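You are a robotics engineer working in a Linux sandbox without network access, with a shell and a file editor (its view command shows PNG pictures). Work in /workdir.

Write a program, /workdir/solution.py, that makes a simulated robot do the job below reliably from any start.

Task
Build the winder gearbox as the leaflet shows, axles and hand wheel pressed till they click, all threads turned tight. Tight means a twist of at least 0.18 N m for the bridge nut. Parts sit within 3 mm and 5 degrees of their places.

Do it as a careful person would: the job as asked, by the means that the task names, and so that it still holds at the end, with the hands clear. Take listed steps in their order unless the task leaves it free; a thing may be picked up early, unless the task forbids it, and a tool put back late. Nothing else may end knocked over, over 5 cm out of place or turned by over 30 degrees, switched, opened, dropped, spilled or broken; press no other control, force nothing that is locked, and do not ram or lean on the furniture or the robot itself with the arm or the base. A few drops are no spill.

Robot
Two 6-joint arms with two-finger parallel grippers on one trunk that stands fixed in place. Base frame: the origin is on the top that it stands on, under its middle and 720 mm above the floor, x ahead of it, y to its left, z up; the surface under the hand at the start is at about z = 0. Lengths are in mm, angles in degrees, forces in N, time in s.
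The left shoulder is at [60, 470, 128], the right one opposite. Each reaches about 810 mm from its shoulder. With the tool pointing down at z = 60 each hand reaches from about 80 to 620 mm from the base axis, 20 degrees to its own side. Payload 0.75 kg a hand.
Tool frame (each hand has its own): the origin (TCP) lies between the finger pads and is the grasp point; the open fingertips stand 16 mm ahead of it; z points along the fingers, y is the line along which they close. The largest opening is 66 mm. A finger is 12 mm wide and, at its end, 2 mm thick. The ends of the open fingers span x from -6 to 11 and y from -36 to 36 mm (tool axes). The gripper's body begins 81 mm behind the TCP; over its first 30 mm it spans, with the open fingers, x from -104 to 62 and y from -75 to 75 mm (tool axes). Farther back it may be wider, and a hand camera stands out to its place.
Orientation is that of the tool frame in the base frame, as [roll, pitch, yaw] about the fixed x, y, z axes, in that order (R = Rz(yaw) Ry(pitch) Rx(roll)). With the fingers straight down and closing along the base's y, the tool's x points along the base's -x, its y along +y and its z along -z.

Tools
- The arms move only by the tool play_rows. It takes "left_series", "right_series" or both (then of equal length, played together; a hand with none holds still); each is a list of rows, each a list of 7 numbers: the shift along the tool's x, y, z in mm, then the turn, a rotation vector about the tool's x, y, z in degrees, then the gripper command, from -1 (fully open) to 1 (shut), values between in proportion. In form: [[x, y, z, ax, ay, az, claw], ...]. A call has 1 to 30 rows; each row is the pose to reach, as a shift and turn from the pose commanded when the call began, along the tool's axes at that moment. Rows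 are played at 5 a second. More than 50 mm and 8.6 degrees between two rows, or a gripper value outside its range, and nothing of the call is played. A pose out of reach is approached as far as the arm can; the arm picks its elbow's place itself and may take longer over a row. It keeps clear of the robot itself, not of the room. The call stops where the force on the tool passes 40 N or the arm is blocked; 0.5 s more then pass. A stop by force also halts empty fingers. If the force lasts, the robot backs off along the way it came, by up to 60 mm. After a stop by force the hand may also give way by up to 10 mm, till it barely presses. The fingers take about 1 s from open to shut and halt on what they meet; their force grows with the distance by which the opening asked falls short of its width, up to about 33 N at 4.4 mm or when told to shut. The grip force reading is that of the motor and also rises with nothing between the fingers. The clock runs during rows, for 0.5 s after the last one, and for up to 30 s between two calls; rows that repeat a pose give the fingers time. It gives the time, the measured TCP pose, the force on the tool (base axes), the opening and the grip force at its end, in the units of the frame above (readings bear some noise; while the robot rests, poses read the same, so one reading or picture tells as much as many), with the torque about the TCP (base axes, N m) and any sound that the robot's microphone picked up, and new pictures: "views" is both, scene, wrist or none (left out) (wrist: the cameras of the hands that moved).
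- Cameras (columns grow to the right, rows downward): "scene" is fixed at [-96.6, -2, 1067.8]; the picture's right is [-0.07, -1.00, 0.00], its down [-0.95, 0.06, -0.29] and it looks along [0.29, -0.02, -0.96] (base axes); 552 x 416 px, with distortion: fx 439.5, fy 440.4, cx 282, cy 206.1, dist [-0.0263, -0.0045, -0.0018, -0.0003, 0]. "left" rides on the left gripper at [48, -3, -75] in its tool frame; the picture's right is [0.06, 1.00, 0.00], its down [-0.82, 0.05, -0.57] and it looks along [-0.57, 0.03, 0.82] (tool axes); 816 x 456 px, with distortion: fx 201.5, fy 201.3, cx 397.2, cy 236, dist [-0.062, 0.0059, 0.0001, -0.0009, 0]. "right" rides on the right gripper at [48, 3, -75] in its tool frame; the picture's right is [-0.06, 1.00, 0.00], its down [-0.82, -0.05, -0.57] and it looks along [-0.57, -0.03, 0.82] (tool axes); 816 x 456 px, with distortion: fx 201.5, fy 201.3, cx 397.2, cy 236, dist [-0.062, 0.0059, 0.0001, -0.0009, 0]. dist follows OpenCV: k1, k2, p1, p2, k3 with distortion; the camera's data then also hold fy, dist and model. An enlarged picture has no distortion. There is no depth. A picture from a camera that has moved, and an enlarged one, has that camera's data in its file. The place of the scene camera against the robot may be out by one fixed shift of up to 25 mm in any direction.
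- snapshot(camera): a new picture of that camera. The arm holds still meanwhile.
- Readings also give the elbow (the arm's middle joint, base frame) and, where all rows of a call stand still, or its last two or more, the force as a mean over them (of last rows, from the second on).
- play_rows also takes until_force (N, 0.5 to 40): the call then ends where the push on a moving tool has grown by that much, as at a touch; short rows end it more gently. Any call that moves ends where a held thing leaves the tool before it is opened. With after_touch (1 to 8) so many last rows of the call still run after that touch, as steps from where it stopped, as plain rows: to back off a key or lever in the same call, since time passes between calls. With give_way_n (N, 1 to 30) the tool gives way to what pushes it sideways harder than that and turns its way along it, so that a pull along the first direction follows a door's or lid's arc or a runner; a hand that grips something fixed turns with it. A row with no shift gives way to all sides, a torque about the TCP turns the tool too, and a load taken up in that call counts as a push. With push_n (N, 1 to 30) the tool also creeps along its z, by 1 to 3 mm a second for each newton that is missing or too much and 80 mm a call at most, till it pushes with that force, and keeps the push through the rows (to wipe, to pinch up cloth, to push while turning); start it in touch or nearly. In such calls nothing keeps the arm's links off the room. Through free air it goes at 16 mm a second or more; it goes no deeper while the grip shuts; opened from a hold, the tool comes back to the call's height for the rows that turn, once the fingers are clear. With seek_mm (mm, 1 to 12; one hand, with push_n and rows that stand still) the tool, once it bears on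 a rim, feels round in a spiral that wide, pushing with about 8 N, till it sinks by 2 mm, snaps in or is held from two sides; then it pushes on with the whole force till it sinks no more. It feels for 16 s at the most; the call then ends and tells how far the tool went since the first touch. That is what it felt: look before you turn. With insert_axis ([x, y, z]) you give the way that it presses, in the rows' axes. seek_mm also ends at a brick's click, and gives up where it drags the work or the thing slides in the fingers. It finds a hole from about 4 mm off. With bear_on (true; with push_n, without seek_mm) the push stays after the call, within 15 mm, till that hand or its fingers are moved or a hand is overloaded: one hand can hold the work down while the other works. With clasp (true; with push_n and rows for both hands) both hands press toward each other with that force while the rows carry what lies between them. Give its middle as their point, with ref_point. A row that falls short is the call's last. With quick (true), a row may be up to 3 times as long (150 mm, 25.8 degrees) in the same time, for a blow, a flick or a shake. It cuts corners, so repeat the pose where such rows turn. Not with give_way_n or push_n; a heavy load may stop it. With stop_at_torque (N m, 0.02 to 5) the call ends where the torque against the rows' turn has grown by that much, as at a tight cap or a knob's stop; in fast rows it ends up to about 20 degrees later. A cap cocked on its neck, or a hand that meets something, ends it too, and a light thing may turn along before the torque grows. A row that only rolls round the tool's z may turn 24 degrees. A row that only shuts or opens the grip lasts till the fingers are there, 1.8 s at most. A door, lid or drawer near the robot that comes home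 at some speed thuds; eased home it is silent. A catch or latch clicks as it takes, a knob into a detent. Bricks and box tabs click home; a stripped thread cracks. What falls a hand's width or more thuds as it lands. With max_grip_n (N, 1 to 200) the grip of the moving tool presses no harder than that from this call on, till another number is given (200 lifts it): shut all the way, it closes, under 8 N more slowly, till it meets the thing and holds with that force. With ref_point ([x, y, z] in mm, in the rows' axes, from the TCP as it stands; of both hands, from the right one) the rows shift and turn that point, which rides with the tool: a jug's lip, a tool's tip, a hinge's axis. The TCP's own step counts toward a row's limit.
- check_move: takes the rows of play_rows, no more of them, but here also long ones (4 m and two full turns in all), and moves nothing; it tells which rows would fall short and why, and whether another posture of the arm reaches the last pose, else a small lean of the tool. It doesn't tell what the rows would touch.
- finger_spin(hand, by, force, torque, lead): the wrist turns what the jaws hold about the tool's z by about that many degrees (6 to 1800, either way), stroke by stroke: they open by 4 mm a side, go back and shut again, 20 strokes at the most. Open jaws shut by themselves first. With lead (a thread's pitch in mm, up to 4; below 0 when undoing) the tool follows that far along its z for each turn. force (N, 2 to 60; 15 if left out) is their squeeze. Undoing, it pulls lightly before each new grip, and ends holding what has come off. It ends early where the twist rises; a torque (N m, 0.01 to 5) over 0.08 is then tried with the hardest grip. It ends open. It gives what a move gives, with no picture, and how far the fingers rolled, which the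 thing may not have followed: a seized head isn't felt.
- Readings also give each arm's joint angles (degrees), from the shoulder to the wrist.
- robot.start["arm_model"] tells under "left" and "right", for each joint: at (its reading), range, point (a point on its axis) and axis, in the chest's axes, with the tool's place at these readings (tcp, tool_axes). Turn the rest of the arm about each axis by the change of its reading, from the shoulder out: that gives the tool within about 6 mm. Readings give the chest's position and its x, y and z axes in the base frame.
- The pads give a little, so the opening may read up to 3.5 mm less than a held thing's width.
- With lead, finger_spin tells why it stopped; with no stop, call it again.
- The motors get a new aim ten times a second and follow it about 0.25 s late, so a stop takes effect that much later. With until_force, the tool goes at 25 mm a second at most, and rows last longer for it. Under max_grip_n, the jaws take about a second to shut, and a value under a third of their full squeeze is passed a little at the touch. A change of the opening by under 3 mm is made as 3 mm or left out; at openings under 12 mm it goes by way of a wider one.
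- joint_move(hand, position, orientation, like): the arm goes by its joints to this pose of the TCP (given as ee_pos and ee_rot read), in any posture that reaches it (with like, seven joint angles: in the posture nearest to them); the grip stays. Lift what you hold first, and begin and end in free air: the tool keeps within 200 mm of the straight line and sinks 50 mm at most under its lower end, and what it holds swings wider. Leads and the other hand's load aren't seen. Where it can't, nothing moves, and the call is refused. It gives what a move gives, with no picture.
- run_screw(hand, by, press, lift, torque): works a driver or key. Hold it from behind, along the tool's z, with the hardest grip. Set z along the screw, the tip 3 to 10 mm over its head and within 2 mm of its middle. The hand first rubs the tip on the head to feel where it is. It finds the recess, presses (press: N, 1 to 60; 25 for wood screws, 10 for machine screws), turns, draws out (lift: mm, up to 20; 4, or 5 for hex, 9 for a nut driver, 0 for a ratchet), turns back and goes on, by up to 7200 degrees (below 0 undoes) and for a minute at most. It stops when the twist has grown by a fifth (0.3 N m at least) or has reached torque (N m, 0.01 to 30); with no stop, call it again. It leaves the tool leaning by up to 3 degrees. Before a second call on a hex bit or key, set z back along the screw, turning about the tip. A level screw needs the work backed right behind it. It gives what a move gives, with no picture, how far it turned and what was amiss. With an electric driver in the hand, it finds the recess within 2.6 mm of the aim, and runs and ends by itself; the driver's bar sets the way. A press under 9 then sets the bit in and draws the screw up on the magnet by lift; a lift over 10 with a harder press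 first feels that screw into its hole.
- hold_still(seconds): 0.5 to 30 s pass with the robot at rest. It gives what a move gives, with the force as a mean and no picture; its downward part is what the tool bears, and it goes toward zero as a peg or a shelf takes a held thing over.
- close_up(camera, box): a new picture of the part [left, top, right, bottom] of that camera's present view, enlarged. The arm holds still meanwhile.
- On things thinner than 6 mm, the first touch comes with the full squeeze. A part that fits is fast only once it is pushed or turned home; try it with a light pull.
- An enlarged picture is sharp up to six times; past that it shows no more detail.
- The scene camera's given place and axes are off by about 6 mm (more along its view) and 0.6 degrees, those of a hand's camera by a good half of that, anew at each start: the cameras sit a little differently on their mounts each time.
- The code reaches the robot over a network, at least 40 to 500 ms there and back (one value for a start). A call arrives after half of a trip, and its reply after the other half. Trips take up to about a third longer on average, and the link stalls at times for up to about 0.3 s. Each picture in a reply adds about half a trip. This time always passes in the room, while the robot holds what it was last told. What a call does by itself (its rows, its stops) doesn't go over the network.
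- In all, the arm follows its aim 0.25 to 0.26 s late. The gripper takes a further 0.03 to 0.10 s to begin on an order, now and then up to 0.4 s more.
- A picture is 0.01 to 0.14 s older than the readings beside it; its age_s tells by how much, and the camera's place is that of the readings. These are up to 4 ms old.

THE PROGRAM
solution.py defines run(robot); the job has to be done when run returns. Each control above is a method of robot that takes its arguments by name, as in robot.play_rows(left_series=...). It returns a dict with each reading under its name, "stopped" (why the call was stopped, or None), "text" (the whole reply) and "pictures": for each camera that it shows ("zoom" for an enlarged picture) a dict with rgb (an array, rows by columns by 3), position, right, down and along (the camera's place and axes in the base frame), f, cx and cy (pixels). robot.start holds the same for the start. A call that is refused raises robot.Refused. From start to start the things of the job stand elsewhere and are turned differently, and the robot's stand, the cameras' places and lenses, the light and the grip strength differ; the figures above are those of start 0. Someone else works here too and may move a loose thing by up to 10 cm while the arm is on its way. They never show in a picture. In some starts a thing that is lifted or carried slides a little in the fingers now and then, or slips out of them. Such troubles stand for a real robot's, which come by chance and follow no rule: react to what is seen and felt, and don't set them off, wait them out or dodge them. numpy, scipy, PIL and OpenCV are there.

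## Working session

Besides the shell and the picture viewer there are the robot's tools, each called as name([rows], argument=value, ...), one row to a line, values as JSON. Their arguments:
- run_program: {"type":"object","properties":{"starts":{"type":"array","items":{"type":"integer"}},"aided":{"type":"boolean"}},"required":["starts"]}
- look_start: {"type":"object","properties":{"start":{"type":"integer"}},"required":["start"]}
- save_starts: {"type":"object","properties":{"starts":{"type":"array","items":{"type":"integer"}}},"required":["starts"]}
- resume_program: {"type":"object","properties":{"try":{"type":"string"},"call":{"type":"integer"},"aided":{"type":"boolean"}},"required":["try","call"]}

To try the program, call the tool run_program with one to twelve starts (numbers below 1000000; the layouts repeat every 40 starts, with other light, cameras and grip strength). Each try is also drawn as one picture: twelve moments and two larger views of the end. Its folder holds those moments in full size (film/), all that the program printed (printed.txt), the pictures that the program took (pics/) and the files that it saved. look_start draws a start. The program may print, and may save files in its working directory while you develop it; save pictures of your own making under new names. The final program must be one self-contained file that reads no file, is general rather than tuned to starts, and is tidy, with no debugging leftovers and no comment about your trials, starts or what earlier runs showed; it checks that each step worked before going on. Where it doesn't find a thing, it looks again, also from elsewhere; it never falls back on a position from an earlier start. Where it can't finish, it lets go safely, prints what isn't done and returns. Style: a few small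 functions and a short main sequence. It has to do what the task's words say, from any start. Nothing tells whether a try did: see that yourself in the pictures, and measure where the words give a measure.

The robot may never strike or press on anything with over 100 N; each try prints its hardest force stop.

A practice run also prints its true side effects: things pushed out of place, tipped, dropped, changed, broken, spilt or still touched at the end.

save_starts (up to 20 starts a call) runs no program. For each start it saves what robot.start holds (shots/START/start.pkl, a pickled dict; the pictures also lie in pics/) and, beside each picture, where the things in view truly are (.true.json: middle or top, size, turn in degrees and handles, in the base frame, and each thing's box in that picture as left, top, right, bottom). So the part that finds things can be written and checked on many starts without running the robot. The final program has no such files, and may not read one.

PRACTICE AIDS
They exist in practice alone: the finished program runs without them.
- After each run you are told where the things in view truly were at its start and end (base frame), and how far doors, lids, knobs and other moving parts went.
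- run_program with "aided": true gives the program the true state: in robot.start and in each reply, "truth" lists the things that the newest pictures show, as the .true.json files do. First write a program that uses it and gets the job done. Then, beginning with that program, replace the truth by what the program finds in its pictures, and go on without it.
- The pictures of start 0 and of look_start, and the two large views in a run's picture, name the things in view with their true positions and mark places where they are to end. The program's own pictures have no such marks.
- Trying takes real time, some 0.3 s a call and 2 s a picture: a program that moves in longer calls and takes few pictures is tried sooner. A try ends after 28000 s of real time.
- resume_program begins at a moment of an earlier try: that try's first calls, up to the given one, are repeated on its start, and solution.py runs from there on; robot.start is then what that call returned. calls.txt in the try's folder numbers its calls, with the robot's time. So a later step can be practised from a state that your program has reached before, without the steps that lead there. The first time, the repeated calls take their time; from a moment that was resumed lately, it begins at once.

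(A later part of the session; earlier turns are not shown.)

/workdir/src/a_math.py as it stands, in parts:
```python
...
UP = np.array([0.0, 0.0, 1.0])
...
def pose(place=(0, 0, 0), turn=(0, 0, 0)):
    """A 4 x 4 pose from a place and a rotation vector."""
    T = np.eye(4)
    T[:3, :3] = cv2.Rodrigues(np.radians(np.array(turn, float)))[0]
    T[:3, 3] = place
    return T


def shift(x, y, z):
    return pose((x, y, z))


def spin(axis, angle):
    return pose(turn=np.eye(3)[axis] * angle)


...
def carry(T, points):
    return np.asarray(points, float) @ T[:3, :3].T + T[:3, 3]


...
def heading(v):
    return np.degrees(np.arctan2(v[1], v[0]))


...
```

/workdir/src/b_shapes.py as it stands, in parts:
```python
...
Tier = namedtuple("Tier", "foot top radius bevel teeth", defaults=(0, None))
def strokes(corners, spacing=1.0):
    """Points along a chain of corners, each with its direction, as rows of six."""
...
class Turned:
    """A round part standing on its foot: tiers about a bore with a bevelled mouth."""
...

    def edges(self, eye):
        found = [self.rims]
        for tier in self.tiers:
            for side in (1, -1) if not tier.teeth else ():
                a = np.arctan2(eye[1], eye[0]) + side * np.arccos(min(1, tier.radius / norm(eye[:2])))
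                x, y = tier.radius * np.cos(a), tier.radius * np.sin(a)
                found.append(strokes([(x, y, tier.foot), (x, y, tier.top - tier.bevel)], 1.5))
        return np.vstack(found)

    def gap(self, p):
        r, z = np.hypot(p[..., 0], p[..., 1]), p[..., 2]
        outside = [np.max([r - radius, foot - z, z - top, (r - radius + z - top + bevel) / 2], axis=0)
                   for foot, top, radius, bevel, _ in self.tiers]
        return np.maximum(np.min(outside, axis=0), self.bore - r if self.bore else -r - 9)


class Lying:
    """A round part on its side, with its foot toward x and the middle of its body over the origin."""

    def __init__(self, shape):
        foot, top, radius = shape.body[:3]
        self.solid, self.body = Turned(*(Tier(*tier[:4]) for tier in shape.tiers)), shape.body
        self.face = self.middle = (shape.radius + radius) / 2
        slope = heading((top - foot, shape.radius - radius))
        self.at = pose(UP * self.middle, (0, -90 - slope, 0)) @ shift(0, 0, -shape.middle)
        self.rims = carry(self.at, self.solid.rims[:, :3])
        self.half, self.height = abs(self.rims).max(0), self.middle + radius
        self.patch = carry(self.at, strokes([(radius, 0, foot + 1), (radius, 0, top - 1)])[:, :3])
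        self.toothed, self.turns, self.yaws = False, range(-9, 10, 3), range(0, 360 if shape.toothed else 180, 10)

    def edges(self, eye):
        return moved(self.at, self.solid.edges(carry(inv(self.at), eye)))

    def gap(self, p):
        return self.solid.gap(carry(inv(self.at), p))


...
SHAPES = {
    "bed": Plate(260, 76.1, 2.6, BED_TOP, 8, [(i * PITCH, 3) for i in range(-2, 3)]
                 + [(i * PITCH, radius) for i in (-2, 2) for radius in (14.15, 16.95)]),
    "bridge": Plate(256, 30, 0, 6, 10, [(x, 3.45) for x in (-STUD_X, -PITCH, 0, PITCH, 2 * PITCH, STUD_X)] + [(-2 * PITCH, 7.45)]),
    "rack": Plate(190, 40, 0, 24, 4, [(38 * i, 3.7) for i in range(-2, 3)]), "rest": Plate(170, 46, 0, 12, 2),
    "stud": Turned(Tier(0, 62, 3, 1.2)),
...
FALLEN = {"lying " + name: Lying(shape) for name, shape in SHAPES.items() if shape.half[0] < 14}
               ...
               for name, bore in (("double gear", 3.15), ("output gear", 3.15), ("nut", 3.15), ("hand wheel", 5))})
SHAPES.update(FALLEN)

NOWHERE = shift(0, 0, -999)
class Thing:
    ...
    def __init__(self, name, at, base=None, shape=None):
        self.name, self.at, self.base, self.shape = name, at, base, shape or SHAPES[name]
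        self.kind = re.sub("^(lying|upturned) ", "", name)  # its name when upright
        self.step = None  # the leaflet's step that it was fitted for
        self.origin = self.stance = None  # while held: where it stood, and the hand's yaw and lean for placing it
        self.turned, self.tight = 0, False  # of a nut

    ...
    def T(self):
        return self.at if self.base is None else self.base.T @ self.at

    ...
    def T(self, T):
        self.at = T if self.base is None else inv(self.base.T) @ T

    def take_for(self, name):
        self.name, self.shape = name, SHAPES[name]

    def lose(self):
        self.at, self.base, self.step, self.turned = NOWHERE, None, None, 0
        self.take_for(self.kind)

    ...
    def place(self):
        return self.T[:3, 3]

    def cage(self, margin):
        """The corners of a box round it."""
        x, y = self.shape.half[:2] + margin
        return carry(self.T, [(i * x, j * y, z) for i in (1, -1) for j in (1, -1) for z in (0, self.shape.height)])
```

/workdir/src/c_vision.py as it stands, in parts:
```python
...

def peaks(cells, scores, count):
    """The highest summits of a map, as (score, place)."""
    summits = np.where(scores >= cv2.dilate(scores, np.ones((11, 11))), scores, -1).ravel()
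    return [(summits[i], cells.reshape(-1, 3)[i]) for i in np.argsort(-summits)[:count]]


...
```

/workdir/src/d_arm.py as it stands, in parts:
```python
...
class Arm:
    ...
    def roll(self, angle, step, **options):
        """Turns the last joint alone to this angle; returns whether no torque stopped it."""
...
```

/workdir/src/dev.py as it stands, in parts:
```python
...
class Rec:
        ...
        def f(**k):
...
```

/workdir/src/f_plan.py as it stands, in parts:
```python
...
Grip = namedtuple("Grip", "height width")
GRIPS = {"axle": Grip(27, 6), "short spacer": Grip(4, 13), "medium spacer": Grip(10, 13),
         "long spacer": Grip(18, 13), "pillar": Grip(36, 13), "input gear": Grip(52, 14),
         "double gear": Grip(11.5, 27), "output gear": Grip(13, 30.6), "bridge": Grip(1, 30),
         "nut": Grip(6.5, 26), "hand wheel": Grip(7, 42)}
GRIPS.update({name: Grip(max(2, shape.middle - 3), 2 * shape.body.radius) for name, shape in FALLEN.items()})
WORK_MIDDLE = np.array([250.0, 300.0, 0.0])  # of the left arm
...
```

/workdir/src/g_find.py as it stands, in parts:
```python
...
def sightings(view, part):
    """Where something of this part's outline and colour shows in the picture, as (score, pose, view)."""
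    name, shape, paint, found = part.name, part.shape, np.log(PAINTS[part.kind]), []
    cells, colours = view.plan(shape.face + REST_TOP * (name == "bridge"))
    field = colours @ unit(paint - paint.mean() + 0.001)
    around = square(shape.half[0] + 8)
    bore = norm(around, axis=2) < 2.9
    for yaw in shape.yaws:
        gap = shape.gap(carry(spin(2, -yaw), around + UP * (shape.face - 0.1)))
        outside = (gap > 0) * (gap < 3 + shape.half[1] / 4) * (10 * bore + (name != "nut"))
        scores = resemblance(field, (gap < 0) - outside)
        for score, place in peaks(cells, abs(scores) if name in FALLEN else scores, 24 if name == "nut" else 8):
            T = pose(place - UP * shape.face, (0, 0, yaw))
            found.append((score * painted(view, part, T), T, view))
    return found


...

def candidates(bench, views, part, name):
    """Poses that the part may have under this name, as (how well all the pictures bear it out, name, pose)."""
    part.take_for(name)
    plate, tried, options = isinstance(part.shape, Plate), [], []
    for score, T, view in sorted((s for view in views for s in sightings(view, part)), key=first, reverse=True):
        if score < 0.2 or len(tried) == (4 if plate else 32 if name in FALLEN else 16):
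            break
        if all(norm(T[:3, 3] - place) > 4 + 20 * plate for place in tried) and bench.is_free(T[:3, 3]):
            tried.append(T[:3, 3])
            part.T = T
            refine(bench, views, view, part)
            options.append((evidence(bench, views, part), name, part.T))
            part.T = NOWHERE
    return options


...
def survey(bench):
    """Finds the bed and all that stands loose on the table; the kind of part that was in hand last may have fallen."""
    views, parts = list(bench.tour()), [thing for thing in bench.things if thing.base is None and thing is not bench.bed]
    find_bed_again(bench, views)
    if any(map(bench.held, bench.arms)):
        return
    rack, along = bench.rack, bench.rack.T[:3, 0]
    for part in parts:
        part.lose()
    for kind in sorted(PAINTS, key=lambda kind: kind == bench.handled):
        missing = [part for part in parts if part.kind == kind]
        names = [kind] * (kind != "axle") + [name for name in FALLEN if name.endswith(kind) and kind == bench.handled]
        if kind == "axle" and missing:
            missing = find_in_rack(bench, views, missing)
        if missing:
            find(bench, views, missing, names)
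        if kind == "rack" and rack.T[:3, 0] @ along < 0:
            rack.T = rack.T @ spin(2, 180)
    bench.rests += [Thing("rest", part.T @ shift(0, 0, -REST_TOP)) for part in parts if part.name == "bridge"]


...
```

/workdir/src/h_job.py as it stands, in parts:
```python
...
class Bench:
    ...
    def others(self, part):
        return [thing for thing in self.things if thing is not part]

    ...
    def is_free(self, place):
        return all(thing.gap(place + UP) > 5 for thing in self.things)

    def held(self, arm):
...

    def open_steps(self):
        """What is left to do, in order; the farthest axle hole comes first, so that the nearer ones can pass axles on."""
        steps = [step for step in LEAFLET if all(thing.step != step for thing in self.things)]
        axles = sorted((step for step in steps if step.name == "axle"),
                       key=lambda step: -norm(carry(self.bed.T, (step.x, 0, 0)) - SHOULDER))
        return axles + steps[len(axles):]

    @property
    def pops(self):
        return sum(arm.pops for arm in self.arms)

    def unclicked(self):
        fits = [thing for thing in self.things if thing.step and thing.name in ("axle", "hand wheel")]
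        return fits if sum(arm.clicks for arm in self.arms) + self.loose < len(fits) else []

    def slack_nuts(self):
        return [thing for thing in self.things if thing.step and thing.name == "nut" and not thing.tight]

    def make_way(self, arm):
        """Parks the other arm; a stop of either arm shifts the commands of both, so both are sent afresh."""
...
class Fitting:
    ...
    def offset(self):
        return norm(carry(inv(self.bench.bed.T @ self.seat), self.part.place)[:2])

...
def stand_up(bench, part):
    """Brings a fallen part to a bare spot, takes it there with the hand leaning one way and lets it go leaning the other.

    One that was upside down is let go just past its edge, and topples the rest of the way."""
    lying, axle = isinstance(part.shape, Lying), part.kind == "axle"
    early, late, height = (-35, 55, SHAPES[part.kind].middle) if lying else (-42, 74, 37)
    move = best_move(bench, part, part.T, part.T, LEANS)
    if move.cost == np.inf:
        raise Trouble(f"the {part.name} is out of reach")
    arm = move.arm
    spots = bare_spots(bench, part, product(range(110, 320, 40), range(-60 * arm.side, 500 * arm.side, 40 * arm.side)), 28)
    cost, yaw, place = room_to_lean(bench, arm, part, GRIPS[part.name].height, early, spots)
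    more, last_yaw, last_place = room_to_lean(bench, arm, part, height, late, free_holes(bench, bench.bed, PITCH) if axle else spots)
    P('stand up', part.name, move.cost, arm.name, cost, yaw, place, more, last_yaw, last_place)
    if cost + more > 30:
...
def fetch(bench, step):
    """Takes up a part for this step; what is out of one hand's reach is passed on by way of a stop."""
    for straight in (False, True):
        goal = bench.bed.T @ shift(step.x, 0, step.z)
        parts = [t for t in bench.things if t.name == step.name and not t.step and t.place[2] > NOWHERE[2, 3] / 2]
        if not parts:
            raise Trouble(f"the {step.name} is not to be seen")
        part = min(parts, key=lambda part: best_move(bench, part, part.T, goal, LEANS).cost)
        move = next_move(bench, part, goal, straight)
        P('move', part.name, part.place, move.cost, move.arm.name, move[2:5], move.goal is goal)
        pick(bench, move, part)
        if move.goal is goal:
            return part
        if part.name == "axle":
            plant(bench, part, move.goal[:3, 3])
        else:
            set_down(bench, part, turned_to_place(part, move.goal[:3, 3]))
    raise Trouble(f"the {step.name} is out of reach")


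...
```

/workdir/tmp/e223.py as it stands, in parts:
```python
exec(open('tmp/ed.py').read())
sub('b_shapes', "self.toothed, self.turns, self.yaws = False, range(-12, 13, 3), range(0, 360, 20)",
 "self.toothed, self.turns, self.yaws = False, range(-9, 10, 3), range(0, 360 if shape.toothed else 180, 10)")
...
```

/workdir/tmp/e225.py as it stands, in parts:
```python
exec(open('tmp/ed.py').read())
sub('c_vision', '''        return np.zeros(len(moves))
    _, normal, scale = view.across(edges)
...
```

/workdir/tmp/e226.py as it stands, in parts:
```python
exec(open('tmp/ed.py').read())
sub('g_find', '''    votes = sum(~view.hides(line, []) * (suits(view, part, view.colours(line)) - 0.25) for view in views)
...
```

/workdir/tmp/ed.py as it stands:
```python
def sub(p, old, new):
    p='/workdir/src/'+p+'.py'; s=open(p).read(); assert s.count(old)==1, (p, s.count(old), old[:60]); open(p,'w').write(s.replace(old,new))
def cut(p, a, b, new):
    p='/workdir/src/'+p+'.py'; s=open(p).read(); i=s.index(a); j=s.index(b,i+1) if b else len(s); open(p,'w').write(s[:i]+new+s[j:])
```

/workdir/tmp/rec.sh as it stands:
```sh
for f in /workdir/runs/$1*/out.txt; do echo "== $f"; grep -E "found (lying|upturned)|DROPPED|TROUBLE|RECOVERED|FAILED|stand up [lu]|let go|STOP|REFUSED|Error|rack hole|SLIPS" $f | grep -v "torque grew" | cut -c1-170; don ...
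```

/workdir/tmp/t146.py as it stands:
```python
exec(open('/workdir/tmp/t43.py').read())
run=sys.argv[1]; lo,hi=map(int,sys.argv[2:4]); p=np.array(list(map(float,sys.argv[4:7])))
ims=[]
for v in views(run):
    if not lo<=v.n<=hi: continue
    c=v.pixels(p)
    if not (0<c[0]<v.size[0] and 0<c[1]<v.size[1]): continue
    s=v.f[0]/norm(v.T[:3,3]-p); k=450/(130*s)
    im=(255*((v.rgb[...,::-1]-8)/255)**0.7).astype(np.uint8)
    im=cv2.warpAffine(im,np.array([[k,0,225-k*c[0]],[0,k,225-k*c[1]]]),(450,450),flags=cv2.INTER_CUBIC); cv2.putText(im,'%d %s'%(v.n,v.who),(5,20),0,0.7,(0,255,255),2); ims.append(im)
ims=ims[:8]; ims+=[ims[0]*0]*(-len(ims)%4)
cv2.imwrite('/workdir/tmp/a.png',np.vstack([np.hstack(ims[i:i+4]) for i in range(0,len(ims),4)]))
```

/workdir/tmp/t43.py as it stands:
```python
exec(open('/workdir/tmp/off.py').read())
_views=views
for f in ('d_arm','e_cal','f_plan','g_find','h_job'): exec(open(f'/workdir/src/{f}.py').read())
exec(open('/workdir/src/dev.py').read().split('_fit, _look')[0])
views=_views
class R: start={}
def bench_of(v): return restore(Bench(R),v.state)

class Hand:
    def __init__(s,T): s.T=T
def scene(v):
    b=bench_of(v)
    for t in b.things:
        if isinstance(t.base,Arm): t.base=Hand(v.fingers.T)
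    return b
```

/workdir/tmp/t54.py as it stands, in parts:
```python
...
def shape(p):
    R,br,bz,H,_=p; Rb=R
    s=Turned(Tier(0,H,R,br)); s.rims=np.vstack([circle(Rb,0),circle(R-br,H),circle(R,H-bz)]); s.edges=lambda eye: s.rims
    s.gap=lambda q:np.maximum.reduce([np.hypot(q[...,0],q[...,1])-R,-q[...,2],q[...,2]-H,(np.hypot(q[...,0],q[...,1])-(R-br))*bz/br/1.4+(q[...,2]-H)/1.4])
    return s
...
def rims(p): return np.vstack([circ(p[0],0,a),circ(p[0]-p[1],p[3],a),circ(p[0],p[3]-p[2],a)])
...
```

```bash
cd /workdir && cat > tmp/e227.py <<'EOF'
exec(open('tmp/ed.py').read())
sub('b_shapes', '''    def cage(self, margin):''', '''    @property
    def lost(self):
        return self.place[2] < NOWHERE[2, 3] / 2

    def cage(self, margin):''')
sub('h_job', "not t.step and t.place[2] > NOWHERE[2, 3] / 2]", "not t.step and not t.lost]")
sub('g_find', "    rack, along = bench.rack, bench.rack.T[:3, 0]\n", "    rack, stood = bench.rack, bench.rack.T\n")
sub('g_find', '''        if kind == "rack" and rack.T[:3, 0] @ along < 0:
            rack.T = rack.T @ spin(2, 180)
''', '''        if kind == "rack":
            rack.T = stood if rack.lost else rack.T @ spin(2, 180 * (rack.T[:3, 0] @ stood[:3, 0] < 0))
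''')
EOF
python3 tmp/e227.py; sh tmp/rec.sh 095 | head -150
```

```text
== /workdir/runs/095_start16/out.txt
[0] SLIPS {'axle': (2, 0.6271135615792567), 'pillar': (0, 0.5736509565744079), 'hand wheel': (0, 0.23471259611082168)}
[130] DROPPED axle 0.63
[130] TROUBLE dropped on purpose
[169] rack hole [0.08 0.13]
[169] rack hole [0.02 0.26]
[169] rack hole [0.11 0.16]
[169] found lying axle 0.39 [379.59 155.44   0.  ] 113.00
[173] stand up lying axle 0.07 left 0.00 100 [110. 180.   0.] 1.11 180 [299.41  -6.15   5.53]
[605] TROUBLE the output gear is not where it was
== /workdir/runs/095_start17/out.txt
[0] SLIPS {'axle': (0, 0.6075633534964848), 'long spacer': (0, 0.6421810919911513), 'nut': (0, 0.6312916859780388)}
[82] DROPPED axle 0.61
[82] TROUBLE dropped on purpose
[121] rack hole [0.11 0.21]
[121] found lying axle 0.32 [ 449.43 -537.8     0.  ] 90.00
[121] found lying axle 0.31 [ 449.85 -413.33    0.  ] 90.00
[121] found lying axle 0.31 [345.6  140.12   0.  ] 67.00
[125] stand up lying axle 24.02 left 0.00 100 [110. 180.   0.] 0.90 60 [ 241.66 -106.79    6.  ]
[130] TROUBLE the lying axle is not where it was
[169] rack hole [0.04 0.06 0.12]
[169] found lying axle 0.32 [440.79 363.13   0.  ] 90.00
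[169] found lying axle 0.32 [ 446.22 -248.22    0.  ] 90.00
[169] found lying axle 0.29 [ 450.18 -164.88    0.  ] 90.00
[169] found lying axle 0.29 [ 449.43 -274.65    0.  ] 90.00
[169] found lying axle 0.27 [445.02 234.29   0.  ] 90.00
[169] found lying axle 0.27 [ 447.02 -299.42    0.  ] 90.00
[169] found lying axle 0.27 [468.88 106.42   0.  ] 77.00
[169] found lying axle 0.27 [447.39 230.49   0.  ] 90.00
[169] found lying axle 0.27 [ 449.43 -310.15    0.  ] 90.00
[169] found lying axle 0.27 [ 447.02 -283.62    0.  ] 90.00
[169] found lying axle 0.26 [476.98 143.32   0.  ] 77.00
[169] found lying axle 0.26 [441.89 192.29   0.  ] 90.00
[169] found lying axle 0.26 [ 449.43 -286.45    0.  ] 90.00
[169] found lying axle 0.25 [438.99 474.43   0.  ] 81.00
[169] found lying axle 0.24 [440.69 558.49   0.  ] 90.00
[169] found lying axle 0.23 [ 490.12 -232.32    0.  ] 0.00
[169] found lying axle 0.23 [220.89 387.93   0.  ] 90.00
[173] found lying axle 0.23 [442.19 480.69   0.  ] 90.00
[173] found lying axle 0.21 [471.19 290.39   0.  ] 0.00
[173] found lying axle 0.21 [219.52 261.39   0.  ] 90.00
[177] stand up lying axle 0.21 left 0.00 100 [110. 180.   0.] 0.90 60 [ 241.66 -106.79    6.  ]
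[184] TROUBLE the fingers missed the lying axle
[223] rack hole [0.02 0.05 0.11]
[223] found lying axle 0.40 [360.26 134.52   0.  ] 66.00
[227] stand up lying axle 0.84 left 0.00 100 [110. 180.   0.] 0.90 60 [ 241.66 -106.79    6.  ]
[234] TROUBLE the fingers missed the lying axle
[273] rack hole [0.03 0.08 0.11]
[273] found lying axle 0.44 [359.86 134.87   0.  ] 63.00
[277] stand up lying axle 0.76 left 0.00 100 [110. 180.   0.] 0.90 60 [ 241.66 -106.79    6.  ]
[555] DROPPED long spacer 0.64
[555] TROUBLE dropped on purpose
[580] found lying long spacer 0.66 [304.62 129.81   0.  ] 120.00
[586] stand up lying long spacer 0.00 left 0.00 100 [110. 180.   0.] 1.27 60 [110. -60.   0.]
[616] let go [108.88 -60.17  12.19] [110.   -60.    12.67] [0.1, -0.9, 6.4] [-71.29  29.77 108.14 -88.98  38.25 125.56]
[879] TROUBLE the pillar is not where it was
[904] found lying pillar 0.44 [325.23 173.66   0.  ] 129.00
[910] stand up lying pillar 11.38 left 0.00 100 [110. 180.   0.] 1.22 60 [110. -60.   0.]
[940] let go [109.84 -59.91  22.76] [110.   -60.    23.31] [0.3, -2.4, 3.6] [-71.07  28.41 107.82 -86.57  38.61 122.82]
[1025] TROUBLE the nut is not where it was
[1055] TROUBLE the nut is not where it was
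[1085] TROUBLE the nut is not where it was
[1091] TROUBLE undone ['fitting the nut', 'fitting the nut']
== /workdir/runs/095_start18/out.txt
[0] SLIPS {'axle': (1, 0.6580974322095318), 'short spacer': (0, 0.5946163348887253), 'output gear': (0, 0.21201843515552188)}
[117] DROPPED axle 0.66
[117] TROUBLE dropped on purpose
[160] rack hole [0.04 0.16]
[160] rack hole [0.11 0.37]
[160] found lying axle 0.30 [ 437.67 -385.86    0.  ] 87.00
[160] found lying axle 0.30 [ 438.56 -545.97    0.  ] 90.00
[160] found lying axle 0.29 [483.93 128.89   0.  ] 70.00
[160] found lying axle 0.27 [467.43  79.39   0.  ] 73.00
[160] found lying axle 0.27 [ 217.64 -246.3     0.  ] 90.00
[166] found lying axle 0.26 [231.15 383.72   0.  ] 90.00
[172] stand up lying axle 1.61 left 0.00 100 [110. 180.   0.] 1.09 60 [304.42 -12.81   5.65]
[179] TROUBLE the fingers missed the lying axle
[222] rack hole [ 0.    0.01  0.    0.02  0.06 -0.03  0.12  0.01  0.2   0.03]
[222] rack hole [ 0.02 -0.09  0.01  0.07  0.    0.01  0.12  0.04  0.03]
[222] found lying axle 0.31 [449.62 384.4    0.  ] 90.00
[222] found lying axle 0.31 [374.08 145.72   0.  ] 106.00
[226] stand up lying axle 0.21 left 0.00 100 [110. 180.   0.] 1.09 60 [304.42 -12.81   5.65]
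[343] TROUBLE the axle is not where it was
[390] TROUBLE the axle is not where it was
[434] TROUBLE the axle is not to be seen
[480] TROUBLE the axle is not where it was
[527] TROUBLE the axle is not where it was
[574] TROUBLE the axle is not where it was
[618] TROUBLE the axle is not to be seen
[661] TROUBLE the axle is not to be seen
[707] TROUBLE the axle is not where it was
[713] TROUBLE undone ['fitting the axle', 'fitting the axle']
== /workdir/runs/095_start19/out.txt
[0] SLIPS {'axle': (3, 0.6459913493346463), 'long spacer': (0, 0.36023676372865), 'output gear': (0, 0.5499235114916561)}
[162] DROPPED axle 0.65
[162] TROUBLE dropped on purpose
[201] rack hole [0.16 0.15]
[201] rack hole [0.15 0.06]
[201] rack hole [0.1  0.07]
[201] found lying axle 0.41 [303.34  65.76   0.  ] 67.00
[203] found lying axle 0.38 [302.07  64.63   0.  ] 64.00
[207] stand up lying axle 0.49 left 0.00 100 [110. 220.   0.] 1.25 160 [254.28  17.6    5.79]
[461] DROPPED long spacer 0.36
[461] TROUBLE dropped on purpose
[642] DROPPED output gear 0.55
[642] TROUBLE dropped on purpose
[669] found upturned output gear 0.25 [ 345.89 -189.97    0.  ] 7.50
[675] TROUBLE the output gear is not to be seen
[705] TROUBLE the output gear is not where it was
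[735] TROUBLE the output gear is not where it was
[762] found upturned output gear 0.25 [ 346.27 -190.24    0.  ] 7.50
[768] TROUBLE the output gear is not to be seen
[795] found upturned output gear 0.25 [ 346.34 -190.21    0.  ] 7.50
[801] TROUBLE the output gear is not to be seen
[828] found upturned output gear 0.24 [ 345.57 -188.97    0.  ] 7.50
[833] TROUBLE the output gear is not where it was
[860] found upturned output gear 0.25 [ 346.35 -190.43    0.  ] 7.50
[865] TROUBLE the output gear is not where it was
[892] found upturned output gear 0.25 [ 346.   -190.46    0.  ] 7.50
[896] stand up upturned output gear 0.00 right 0.00 260 [ 110. -180.    0.] 1.89 180 [ 110. -140.    0.]
[916] TROUBLE the upturned output gear is not where it was
[922] TROUBLE undone ['fitting the output gear', 'fitting the pillar']
== /workdir/runs/095_start20/out.txt
[0] SLIPS {'axle': (2, 0.476909038595909), 'input gear': (0, 0.5327603506286108), 'nut': (0, 0.36560959373596946)}
[143] DROPPED axle 0.48
[143] TROUBLE dropped on purpose
[190] rack hole [0.06 0.09]
[190] rack hole [0.04 0.11]
[190] found lying axle 0.47 [403.44  63.69   0.  ] 97.00
[190] found lying axle 0.37 [ 437.25 -420.43    0.  ] 90.00
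[190] found lying axle 0.32 [ 435.55 -524.93    0.  ] 84.00
[190] found lying axle 0.32 [428.24 228.99   0.  ] 99.00
[190] found lying axle 0.25 [381.3  561.45   0.  ] 90.00
[194] stand up lying axle 0.90 left 0.00 160 [190. 420.   0.] 0.70 140 [ 287.21 -143.59    5.82]
[200] STOP stopped in row 5 (left hand): the force on the tool passed its limit at 45 N (the readings are from after the stop); the commanded pose is now the measured one
[200] TROUBLE stopped in row 5 (left hand): the force on the tool passed its limit at 45 N (the readings are from after the stop); the commanded pose is now the measured 
[240] rack hole [0.12 0.06]
[240] rack hole [0.13 0.12]
[240] found lying axle 0.33 [454.55  -1.82   0.  ] 77.00
[240] found lying axle 0.33 [ 435.56 -266.9     0.  ] 90.00
[240] found lying axle 0.32 [427.5  228.92   0.  ] 99.00
[240] found lying axle 0.28 [213.6  311.38   0.  ] 90.00
[244] stand up lying axle 0.30 left 0.00 160 [190. 420.   0.] 0.70 140 [ 287.21 -143.59    5.82]
[251] TROUBLE the fingers missed the lying axle
[290] rack hole [0.08 0.   0.16]
[290] rack hole [-0.01  0.14  0.29  0.21]
[290] found lying axle 0.41 [428.3  227.13   0.  ] 99.00
[290] found lying axle 0.38 [427.47 216.59   0.  ] 81.00
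[290] found lying axle 0.35 [ 437.25 -414.81    0.  ] 90.00
[290] found lying axle 0.34 [404.2   61.93   0.  ] 97.00
```

```bash
cd /workdir && cat > tmp/t159.py <<'EOF'
exec(open('/workdir/tmp/t43.py').read())
def P(*a): pass
def tours(run):
    V=[]; cal=False
    for v in views(run):
        if v.who=='calibrate': cal=True
        if cal and v.who=='tour':
            V.append(v)
            if len(V)==10: yield V; V=[]
        else: V=[]
for run in sys.argv[1:]:
    for k,V in enumerate(tours(run)):
        truth={}
        for v in V:
            for t in v.truth or []: truth[(t['name'],tuple(t['centre']))]=t
        odd=[(t['name'],t['centre'],t['tilt'],t['yaw']) for t in truth.values() if t['tilt']>9]
        print(run,k,V[-1].n,V[-1].state['other'].get('handled'),odd,flush=True)
EOF
python3 tmp/t159.py 095_start17 095_start18 095_start19 095_start20 095_start21; cat runs/095_start21/out.txt | grep -E "found (lying|upturned)|DROPPED|TROUBLE|stand up [lu]" | cut -c1-150
```

```text
095_start17 0 58 None []
095_start17 1 107 axle [('gear axle', [344.0, 139.0, 3.0], 90, -24.0)]
095_start17 2 155 axle [('pillar', [324.0, 171.0, 7.0], 90, 38.0), ('gear axle', [359.0, 132.0, 3.0], 90, -26.0)]
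095_start17 3 209 axle [('pillar', [324.0, 171.0, 7.0], 90, 38.0), ('gear axle', [359.0, 132.0, 3.0], 90, -26.0)]
095_start17 4 259 axle [('pillar', [324.0, 171.0, 7.0], 90, 38.0), ('gear axle', [358.0, 132.0, 3.0], 90, -26.0)]
095_start17 5 342 axle [('pillar', [324.0, 171.0, 7.0], 90, 38.0)]
095_start17 6 580 long spacer [('long spacer', [300.0, 127.0, 6.0], 90, -151.0), ('pillar', [324.0, 171.0, 7.0], 90, 38.0)]
095_start17 7 645 long spacer [('pillar', [324.0, 171.0, 7.0], 90, 38.0)]
095_start17 8 904 pillar [('pillar', [324.0, 171.0, 7.0], 90, 38.0)]
095_start17 9 969 pillar []
095_start17 10 1050 nut []
095_start17 11 1080 nut []
095_start18 0 57 None []
095_start18 1 142 axle []
095_start18 2 204 axle []
095_start18 3 293 axle []
095_start18 4 369 axle []
095_start18 5 416 axle []
095_start18 6 459 axle []
095_start18 7 506 axle []
095_start18 8 553 axle []
095_start18 9 600 axle []
095_start18 10 643 axle []
095_start18 11 686 axle []
095_start19 0 58 None []
095_start19 1 187 axle [('gear axle', [302.0, 57.0, 3.0], 90, -21.0)]
095_start19 2 278 axle []
095_start19 3 488 long spacer []
095_start19 4 669 output gear []
095_start19 5 702 output gear []
095_start19 6 732 output gear []
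095_start19 7 762 output gear []
095_start19 8 795 output gear []
095_start19 9 828 output gear []
095_start19 10 860 output gear []
095_start19 11 892 output gear []
095_start20 0 71 None []
095_start20 1 168 axle [('gear axle', [400.0, 80.0, 27.0], 90, -168.0)]
095_start20 2 226 axle [('gear axle', [400.0, 80.0, 27.0], 90, -168.0)]
095_start20 3 276 axle [('gear axle', [400.0, 80.0, 27.0], 90, -168.0)]
095_start20 4 326 axle [('gear axle', [400.0, 80.0, 27.0], 90, -168.0)]
095_start20 5 384 axle [('gear axle', [400.0, 80.0, 27.0], 90, -168.0)]
095_start20 6 434 axle [('gear axle', [400.0, 80.0, 27.0], 90, -168.0)]
095_start20 7 484 axle [('gear axle', [400.0, 80.0, 27.0], 90, -168.0)]
095_start20 8 538 axle [('gear axle', [400.0, 80.0, 27.0], 90, -168.0)]
095_start20 9 592 axle [('gear axle', [400.0, 80.0, 27.0], 90, -168.0)]
095_start20 10 658 axle [('gear axle', [400.0, 80.0, 27.0], 90, -168.0)]
095_start20 11 708 axle [('gear axle', [400.0, 80.0, 27.0], 90, -168.0)]
095_start21 0 75 None []
095_start21 1 173 axle [('gear axle', [342.0, -12.0, 3.0], 90, 2.0)]
095_start21 2 227 axle [('gear axle', [342.0, -12.0, 3.0], 90, 2.0)]
095_start21 3 317 axle []
095_start21 4 549 short spacer [('short spacer', [225.0, -53.0, 4.0], 180, -156.0)]
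095_start21 5 701 input gear [('short spacer', [165.0, -172.0, 20.0], 180, 172.0)]
[148] DROPPED axle 0.44
[148] TROUBLE dropped on purpose
[191] found lying axle 0.30 [450.67 131.7    0.  ] 90.00
[191] found lying axle 0.28 [218.48 193.26   0.  ] 90.00
[196] stand up lying axle 23.85 left 0.00 100 [110. 180.   0.] 0.59 80 [ 138.77 -189.88    5.48]
[202] TROUBLE the lying axle is not where it was
[245] found lying axle 0.48 [343.91  -7.59   0.  ] 93.00
[251] stand up lying axle 1.41 right 0.04 280 [150. -60.   0.] 1.53 180 [ 230.92 -131.56    5.49]
[522] DROPPED short spacer 0.54
[522] TROUBLE dropped on purpose
[675] DROPPED input gear 0.12
[675] TROUBLE dropped on purpose
```

```bash
cd /workdir && cat > tmp/e228.py <<'EOF'
exec(open('tmp/ed.py').read())
sub('c_vision', '''def peaks(cells''', '''def unrepeated(scores, offset):
    """What a map of scores has beyond those so far off on either side: nothing along an endless edge."""
    spread, cells = cv2.dilate(scores, np.ones((9, 9))), np.round(offset[1::-1] / 1.5).astype(int)
    return scores - np.maximum(np.roll(spread, cells, (0, 1)), np.roll(spread, -cells, (0, 1)))


def peaks(cells''')
sub('g_find', '''        for score, place in peaks(cells, abs(scores) if name in FALLEN else scores, 24 if name == "nut" else 8):
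''', '''        scores = abs(scores) if name in FALLEN else scores
        if name == "lying axle":
            scores = unrepeated(scores, 70 * spin(2, yaw)[:3, 0])
        for score, place in peaks(cells, scores, 24 if name == "nut" else 8):
''')
EOF
python3 tmp/e228.py; cat > tmp/t160.py <<'EOF'
exec(open('/workdir/tmp/t159.py').read().split('for run in sys')[0])
CASES={'095_start17':{1:(344,139),2:(359,132),3:(359,132),4:(358,132)},'095_start18':{1:(372,143),2:(372,143)},'095_start19':{1:(302,57)},'095_start21':{1:(342,-12),2:(342,-12)},'095_start20':{1:(400,80),2:(400,80),3:(400,80)}}
for run in sys.argv[1:]:
    for k,V in enumerate(tours(run)):
        if k>max(CASES[run]): break
        if k not in CASES[run]: continue
        b=scene(V[-1]); p=[t for t in b.things if t.kind=='axle' and t.base is None][0]; p.take_for('lying axle')
        t0=time.time()
        S=sorted((s for view in V for s in sightings(view,p)),key=first,reverse=True)
        true=lambda T:'*' if norm(T[:2,3]-CASES[run][k])<20 else ''
        print(run,k,'sight',' '.join('%.2f%s'%(s,true(T)) for s,T,_ in S[:14]), 'true:',[(i,round(float(s),2)) for i,(s,T,_) in enumerate(S) if true(T)][:3])
        C=sorted(candidates(b,V,p,'lying axle'),key=first,reverse=True); p.lose()
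        print('    %.0fs'%(time.time()-t0),len(C),' '.join('%.2f%s(%d %d %d)'%(s,true(T),*T[:2,3],heading(T[:3,0])) for s,_,T in C[:6]),flush=True)
EOF
export OMP_NUM_THREADS=1; (python3 tmp/t160.py 095_start17 095_start18 > tmp/o1.txt 2>&1 &  python3 tmp/t160.py 095_start19 095_start21 095_start20 > tmp/o2.txt 2>&1; wait); cat tmp/o1.txt tmp/o2.txt
```

```text
095_start17 1 sight 0.58 0.55 0.53 0.52 0.51 0.50* 0.50 0.49 0.47 0.47 0.46 0.46 0.46 0.45 true: [(5, 0.5), (112, 0.26), (175, 0.24)]
    29s 32 0.31*(346 141 66) 0.28(220 411 90) 0.27(500 21 167) 0.25(220 394 90) 0.25(483 146 86) 0.22(473 114 73)
095_start17 2 sight 0.60 0.50* 0.49 0.48 0.47* 0.47 0.44 0.43 0.42 0.42 0.42 0.41 0.40 0.39 true: [(1, 0.5), (4, 0.47), (28, 0.33)]
    29s 32 0.47*(364 137 63) 0.47*(360 131 63) 0.47*(360 132 63) 0.33(467 92 77) 0.30(469 100 74) 0.25(500 52 17)
095_start17 3 sight 0.54 0.49 0.48* 0.48 0.47 0.43 0.42 0.42* 0.40 0.40* 0.40 0.39 0.39 0.39 true: [(2, 0.48), (7, 0.42), (9, 0.4)]
    26s 32 0.41*(361 132 65) 0.40*(360 134 65) 0.39(244 18 70) 0.35(445 -222 90) 0.31(195 -107 70) 0.29(452 224 81)
095_start17 4 sight 0.54 0.51* 0.48 0.47 0.45 0.45 0.43 0.42* 0.42 0.42* 0.41 0.41 0.41 0.40 true: [(1, 0.51), (7, 0.42), (9, 0.42)]
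    30s 32 0.44*(359 134 63) 0.39(446 225 90) 0.39(244 21 70) 0.35(446 -219 90) 0.29(467 94 75) 0.29(196 -102 70)
095_start18 1 sight 0.54 0.53 0.48 0.47 0.47 0.44 0.44 0.44 0.41 0.39 0.38 0.38 0.38 0.37 true: [(40, 0.31), (270, 0.2)]
    27s 32 0.34*(373 146 97) 0.25(231 407 87) 0.24(510 7 166) 0.24(220 46 90) 0.23(474 101 70) 0.21(490 249 150)
095_start18 2 sight 0.52 0.52 0.49 0.48 0.47 0.46 0.45 0.43 0.43 0.42 0.42* 0.41 0.41 0.40 true: [(10, 0.42), (103, 0.27), (178, 0.24)]
    27s 32 0.38*(376 144 100) 0.24(316 166 80) 0.24(502 -108 17) 0.20(220 61 90) 0.19(483 729 0) 0.19(527 -286 81)
095_start19 1 sight 0.60 0.59* 0.56 0.56 0.53 0.53 0.52 0.51 0.51 0.50 0.50* 0.50 0.50 0.48 true: [(1, 0.59), (10, 0.5), (25, 0.39)]
    28s 32 0.41*(303 65 66) 0.38*(302 64 63) 0.28(460 300 3) 0.28(438 232 90) 0.27(492 30 170) 0.25(213 413 90)
095_start21 1 sight 0.51 0.47 0.47* 0.47 0.47 0.47 0.46* 0.46 0.45 0.45* 0.44 0.44 0.43 0.43 true: [(2, 0.47), (6, 0.46), (9, 0.45)]
    29s 32 0.28(474 -118 90) 0.26*(347 -10 93) 0.26(504 -96 153) 0.22(473 190 3) 0.21(527 -10 73) 0.20(218 508 90)
095_start21 2 sight 0.59* 0.57 0.55 0.55 0.52* 0.50* 0.50 0.49 0.49 0.49 0.48 0.48 0.44 0.44 true: [(0, 0.59), (4, 0.52), (5, 0.5)]
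    28s 32 0.48*(344 -9 93) 0.32*(347 -16 93) 0.27(502 680 22) 0.25*(343 1 93) 0.24(227 289 90) 0.24(475 -108 90)
095_start20 1 sight 0.59 0.50 0.49 0.48 0.47 0.45 0.44 0.44 0.40 0.40 0.40 0.40 0.39 0.37 true: [(55, 0.3), (92, 0.27), (340, 0.2)]
    29s 32 0.27(462 -116 90) 0.26(210 -383 90) 0.26(487 -92 153) 0.24(279 27 -3) 0.22(240 337 0) 0.21(454 -125 90)
095_start20 2 sight 0.54 0.52 0.50 0.49 0.48 0.48 0.46 0.44 0.43 0.43 0.41 0.41 0.41 0.40 true: [(49, 0.32), (64, 0.3), (345, 0.21)]
    28s 32 0.29(454 10 80) 0.27(213 292 90) 0.26(440 712 90) 0.25(210 -384 90) 0.24(465 -243 0) 0.22(464 661 22)
095_start20 3 sight 0.77 0.56 0.48 0.48 0.43 0.40 0.40 0.38 0.38 0.37 0.37 0.37 0.36 0.35 true: [(28, 0.32), (47, 0.29), (63, 0.26)]
    28s 32 0.45(434 231 90) 0.32(404 60 97) 0.24(240 336 0) 0.23(236 474 3) 0.23(50 363 3) 0.22(471 50 75)
```

```bash
cd /workdir && cat > tmp/e229.py <<'EOF'
exec(open('tmp/ed.py').read())
sub('f_plan', "Grip(max(2, shape.middle - 3), 2 * shape.body.radius)", "Grip(shape.middle - 4, 2 * shape.body.radius)")
cut('b_shapes', 'class Lying:', '    def edges(self, eye):\n        return moved', '''class Lying:
    """A round part tilted onto its side, with its foot toward x and the middle of its body over the origin."""

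    def __init__(self, shape, tilt=90):
        foot, top, radius = shape.body[:3]
        self.solid, self.body, self.tilt = Turned(*(Tier(*tier[:4]) for tier in shape.tiers)), shape.body, tilt
        self.at = spin(1, -tilt - heading((top - foot, shape.radius - radius))) @ shift(0, 0, -shape.middle)
        self.at[2, 3] -= carry(self.at, self.solid.rims[:, :3])[:, 2].min()
        self.face = self.middle = carry(self.at, UP * shape.middle)[2]
        self.rims = carry(self.at, self.solid.rims[:, :3])
        self.half, self.height = abs(self.rims).max(0), self.middle + radius
        self.patch = carry(self.at, strokes([(radius, 0, foot + 1), (radius, 0, top - 1)])[:, :3])
        self.toothed, self.turns, self.yaws = False, range(-9, 10, 3), range(0, 360 if shape.toothed else 180, 10)

''')
sub('b_shapes', '''SHAPES.update(FALLEN)''', '''FALLEN["tipped nut"] = Lying(SHAPES["nut"], 33)
SHAPES.update(FALLEN)''')
sub('b_shapes', '"^(lying|upturned) "', '"^(lying|upturned|tipped) "')
sub('h_job', '''    early, late, height = (-35, 55, SHAPES[part.kind].middle) if lying else (-42, 74, 37)
''', '''    early, late, height = (-0.39 * part.shape.tilt, 0.61 * part.shape.tilt, SHAPES[part.kind].middle) if lying else (-42, 74, 37)
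''')
sub('h_job', "        return all(thing.gap(place + UP) > 5 for thing in self.things)\n",
 "        return all(thing.gap(place + np.outer(range(6, 60, 10), UP)).min() > 4.9 for thing in self.things)\n")
sub('g_find', '''def candidates(bench''', '''def landed(bench, view, part, T):
    """Where a fallen part is that shows at T: there, or nearer to the camera on top of a plate."""
    sight = view.T[:3, 3] - carry(T, UP * part.shape.face)
    for plate in bench.others(part):
        raised = pose(sight * (plate.place[2] + plate.shape.height) / sight[2]) @ T
        if isinstance(plate.shape, Plate) and not plate.lost and plate.gap(raised[:3, 3] - UP) < 0:
            return raised
    return T


def candidates(bench''')
sub('g_find', '''            break
        if all(norm(T[:3, 3] - place)''', '''            break
        if part.kind == bench.handled and not plate:
            T = landed(bench, view, part, T)
        if all(norm(T[:3, 3] - place)''')
EOF
python3 tmp/e229.py; cat > tmp/t161.py <<'EOF'
exec(open('/workdir/tmp/t159.py').read().split('for run in sys')[0])
for n in FALLEN: print(n, round(FALLEN[n].middle,2), round(FALLEN[n].height,2), FALLEN[n].half, GRIPS[n]) if len(sys.argv)==1 else 0
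for case in sys.argv[1:]:
    run,k,kind=case.split(':'); kind=kind.replace('_',' ')
    for i,V in enumerate(tours(run)):
        if i==int(k): break
    b=scene(V[-1]); b.handled=kind
    nxt=next((v for v in views(run) if v.n>V[-1].n),None)
    if nxt is not None and b.rack.lost: b=scene(nxt); b.handled=kind
    ps=[t for t in b.things if t.kind==kind and t.base is None]
    print('==',case,[p.place.round() for p in ps])
    for p in ps: p.lose()
    for name in [kind]*(kind!='axle')+[n for n in FALLEN if n.endswith(kind)]:
        t0=time.time(); C=sorted(candidates(b,V,ps[0],name),key=first,reverse=True); ps[0].lose()
        print('    %-22s %.0fs'%(name,time.time()-t0),' '.join('%.2f(%d %d %d|%d)'%(s,*T[:3,3],heading(T[:3,0])) for s,_,T in C[:6]),flush=True)
EOF
python3 tmp/t161.py; export OMP_NUM_THREADS=1; (python3 tmp/t161.py 095_start17:10:nut 095_start17:11:nut 095_start19:4:output_gear 095_start19:5:output_gear > tmp/o1.txt 2>&1 &  python3 tmp/t161.py 095_start20:1:axle 095_start20:2:axle 095_start20:3:axle 095_start21:5:nut 095_start19:5:nut > tmp/o2.txt 2>&1; wait); cat tmp/o1.txt tmp/o2.txt
```

```text
lying stud 2.98 5.98 [31.    3.    5.98] Grip(height=np.float64(-1.0175861285369194), width=6)
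lying axle 2.98 5.98 [31.4   3.    5.98] Grip(height=np.float64(-1.0175861285369194), width=6)
lying short spacer 6.48 12.98 [ 4.5   6.49 12.98] Grip(height=np.float64(2.478922502872365), width=13.0)
lying medium spacer 6.48 12.98 [ 9.    6.49 12.98] Grip(height=np.float64(2.478922502872366), width=13.0)
lying long spacer 6.48 12.98 [13.5   6.49 12.98] Grip(height=np.float64(2.478922502872366), width=13.0)
lying pillar 6.48 12.98 [24.    6.49 12.98] Grip(height=np.float64(2.4789225028723667), width=13.0)
lying input gear 10.24 17.24 [35.   13.7  28.19] Grip(height=np.float64(6.243815475657115), width=14)
lying nut 12.98 25.98 [ 9.5  13.   25.98] Grip(height=np.float64(8.981575043797905), width=26)
upturned double gear 13.0 17 [25.7 25.7  8.5] Grip(height=9.0, width=51.4)
upturned output gear 16.0 20 [25.7 25.7 10. ] Grip(height=12.0, width=51.4)
upturned nut 5.5 15 [13.  13.   7.5] Grip(height=1.5, width=26)
upturned hand wheel 7.5 15 [21.  21.   7.5] Grip(height=3.5, width=42)
tipped nut 11.68 24.68 [13.9  13.   23.38] Grip(height=np.float64(7.682960628529081), width=26)
== 095_start17:10:nut [array([398., 450.,   0.]), array([291., 168.,   0.])]
    nut                    2s 0.46(397 449 0|0) 0.35(289 167 0|7) 0.22(281 177 0|14) 0.17(289 155 0|22) 0.16(0 17 0|22) 0.14(539 -242 0|22)
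    lying nut              23s 0.26(233 17 0|-9) 0.24(396 452 0|77) 0.24(284 163 0|-89) 0.23(284 164 0|-147) 0.21(284 167 0|-3) 0.20(-36 -2 0|119)
    upturned nut           3s 0.28(397 447 0|0) 0.24(290 169 0|22) 0.21(292 161 0|7) 0.20(287 173 0|22) 0.15(404 657 0|0) 0.13(-29 -19 0|22)
    tipped nut             24s 0.44(287 166 0|170) 0.40(396 449 0|-1) 0.37(288 167 0|-21) 0.35(283 171 0|31) 0.32(304 4 16|-19) 0.20(493 31 0|-177)
== 095_start17:11:nut [array([398., 450.,   0.]), array([289., 168.,   0.])]
    nut                    2s 0.58(397 450 0|0) 0.34(291 168 0|22) 0.25(286 162 0|7) 0.18(390 437 0|14) 0.16(4 -9 0|7) 0.16(279 178 0|14)
    lying nut              22s 0.27(395 452 0|61) 0.23(284 166 0|3) 0.19(237 11 0|157) 0.18(289 157 0|93) 0.17(233 -174 0|-104) 0.16(239 -176 0|-100)
    upturned nut           4s 0.31(398 451 0|0) 0.25(289 167 0|7) 0.22(287 174 0|22) 0.22(280 169 0|0) 0.15(-9 -5 0|14) 0.14(-8 11 0|0)
    tipped nut             22s 0.54(395 449 0|10) 0.49(287 166 0|-171) 0.26(290 159 0|66) 0.17(409 737 0|-69) 0.15(297 -31 16|9) 0.14(426 226 0|-176)
== 095_start19:4:output_gear [array([   0.,    0., -999.])]
    output gear            1s 0.37(344 -189 18|7)
    upturned output gear   1s 0.01(394 730 0|3)
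== 095_start19:5:output_gear [array([   0.,    0., -999.])]
    output gear            1s 0.28(347 -189 0|7) 0.10(344 -180 0|7)
    upturned output gear   1s 0.25(345 -189 0|7)
== 095_start20:1:axle [array([   0.,    0., -999.])]
    lying axle             16s 0.28(253 -207 15|90) 0.27(462 -116 0|90) 0.26(210 -383 0|90) 0.26(487 -92 0|153) 0.25(279 23 15|9) 0.22(240 337 0|0)
== 095_start20:2:axle [array([382., 564.,  -4.])]
    lying axle             15s 0.29(454 10 0|80) 0.27(213 292 0|90) 0.26(440 704 0|90) 0.24(465 -243 0|0) 0.22(464 661 0|22) 0.21(496 -226 0|0)
== 095_start20:3:axle [array([214., 310.,  -3.])]
    lying axle             15s 0.43(392 82 24|103) 0.24(251 -105 15|93) 0.24(240 336 0|0) 0.24(288 -197 15|90) 0.23(50 363 0|3) 0.23(279 17 15|3)
== 095_start21:5:nut [array([196., 170.,   0.]), array([275., 337.,   0.])]
    nut                    2s 0.63(195 170 0|7) 0.60(271 335 0|22) 0.59(274 337 0|14) 0.23(311 669 0|14) 0.19(264 330 0|14) 0.17(271 325 0|0)
    lying nut              21s 0.25(271 337 0|117) 0.25(273 337 0|63) 0.24(194 169 0|3) 0.23(424 176 0|-170) 0.23(412 178 24|-1) 0.23(195 163 0|-60)
    upturned nut           3s 0.33(273 337 0|14) 0.33(271 335 0|22) 0.32(274 336 0|14) 0.30(195 168 0|7) 0.29(195 170 0|7) 0.29(196 169 0|7)
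    tipped nut             20s 0.46(272 333 0|69) 0.40(191 169 0|-71) 0.37(272 335 0|-133) 0.37(269 335 0|121) 0.24(-12 4 0|-87) 0.23(493 140 0|177)
== 095_start19:5:nut [array([269., 448.,   0.]), array([366., 155.,   0.])]
    nut                    1s 0.54(268 448 0|22) 0.49(362 155 0|0) 0.18(356 169 0|22) 0.11(77 405 0|7) 0.08(55 -408 0|0) 0.05(-31 509 0|14)
    lying nut              20s 0.32(271 447 0|81) 0.22(245 -160 0|-86) 0.22(227 119 0|-87) 0.21(233 112 0|97) 0.20(240 117 0|94) 0.19(361 164 0|119)
    upturned nut           2s 0.32(271 448 0|22) 0.25(366 154 0|0) 0.22(526 149 0|14) 0.21(359 166 0|14) 0.18(390 659 0|22) 0.14(239 -161 0|0)
    tipped nut             21s 0.43(269 448 0|18) 0.34(270 445 0|-179) 0.30(364 154 0|141) 0.25(-9 1 0|-89) 0.24(-5 4 0|-84) 0.21(242 -161 0|-86)
```

```bash
cd /workdir && grep -E "found (bridge|output|rack)" runs/095_start19/out.txt | cut -c1-120; python3 tmp/t146.py 095_start19 655 669 345 -189 20 >/dev/null 2>&1; ls -la tmp/a.png
```

```text
[58] found rack 0.50 [369.03 315.18   0.  ] -89.70
[58] found bridge 0.59 [359.02 -85.17  12.  ] -91.70
[58] found output gear 0.31 [ 384.45 -279.68    0.  ] 11.25
[187] found rack 0.54 [365.61 315.72   0.  ] -89.70
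[187] found bridge 0.56 [358.6  -85.98  12.  ] -91.70
[187] found output gear 0.34 [ 384.14 -280.28    0.  ] 11.25
[278] found rack 0.57 [367.55 315.99   0.  ] -89.60
[278] found bridge 0.61 [359.19 -85.47  12.  ] -91.70
[278] found output gear 0.33 [ 382.01 -279.69    0.  ] 11.25
[488] found rack 0.70 [368.75 313.3    0.  ] 90.30
[488] found bridge 0.59 [358.87 -85.08  12.  ] -91.30
[488] found output gear 0.36 [ 381.46 -280.63    0.  ] 11.25
[669] found rack 0.70 [368.28 313.73   0.  ] -89.70
[669] found bridge 0.41 [359.63 -49.06  12.  ] -91.70
[671] found output gear 0.21 [ 348.1  -192.96    0.  ] 7.50
[673] found output gear 0.17 [ 345.69 -182.75    0.  ] 7.50
[702] found rack 0.64 [365.73 314.65   0.  ] -89.60
[702] found bridge 0.34 [358.96 -47.86  12.  ] -91.30
[702] found output gear 0.28 [ 347.31 -189.95    0.  ] 7.50
[732] found rack 0.72 [367.25 314.51   0.  ] -89.40
[732] found bridge 0.51 [359.1  -84.96  12.  ] -91.70
[732] found output gear 0.26 [ 345.87 -185.08    0.  ] 7.50
[762] found rack 0.71 [368.75 313.51   0.  ] -89.70
[762] found bridge 0.40 [360.35 -49.73  12.  ] -91.30
[764] found output gear 0.21 [ 348.5  -192.29    0.  ] 7.50
[766] found output gear 0.18 [ 345.52 -183.54    0.  ] 7.50
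[795] found rack 0.69 [368.69 313.52   0.  ] -89.70
[795] found bridge 0.41 [360.42 -49.21  12.  ] -91.30
[797] found output gear 0.22 [ 348.54 -193.1     0.  ] 7.50
[799] found output gear 0.18 [ 345.66 -183.14    0.  ] 7.50
[828] found rack 0.64 [366.05 313.84   0.  ] -89.40
[828] found bridge 0.35 [358.91 -47.38  12.  ] -91.30
[830] found output gear 0.23 [ 347.81 -190.44    0.  ] 7.50
[860] found rack 0.72 [367.07 314.5    0.  ] 90.60
[860] found bridge 0.51 [359.54 -84.4   12.  ] -91.70
[862] found output gear 0.24 [ 345.85 -184.38    0.  ] 7.50
[892] found rack 0.71 [368.53 313.72   0.  ] -89.70
[892] found bridge 0.41 [360.18 -49.97  12.  ] -91.30
-rw-r--r-- 1 agent agent 521196 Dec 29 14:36 tmp/a.png
```

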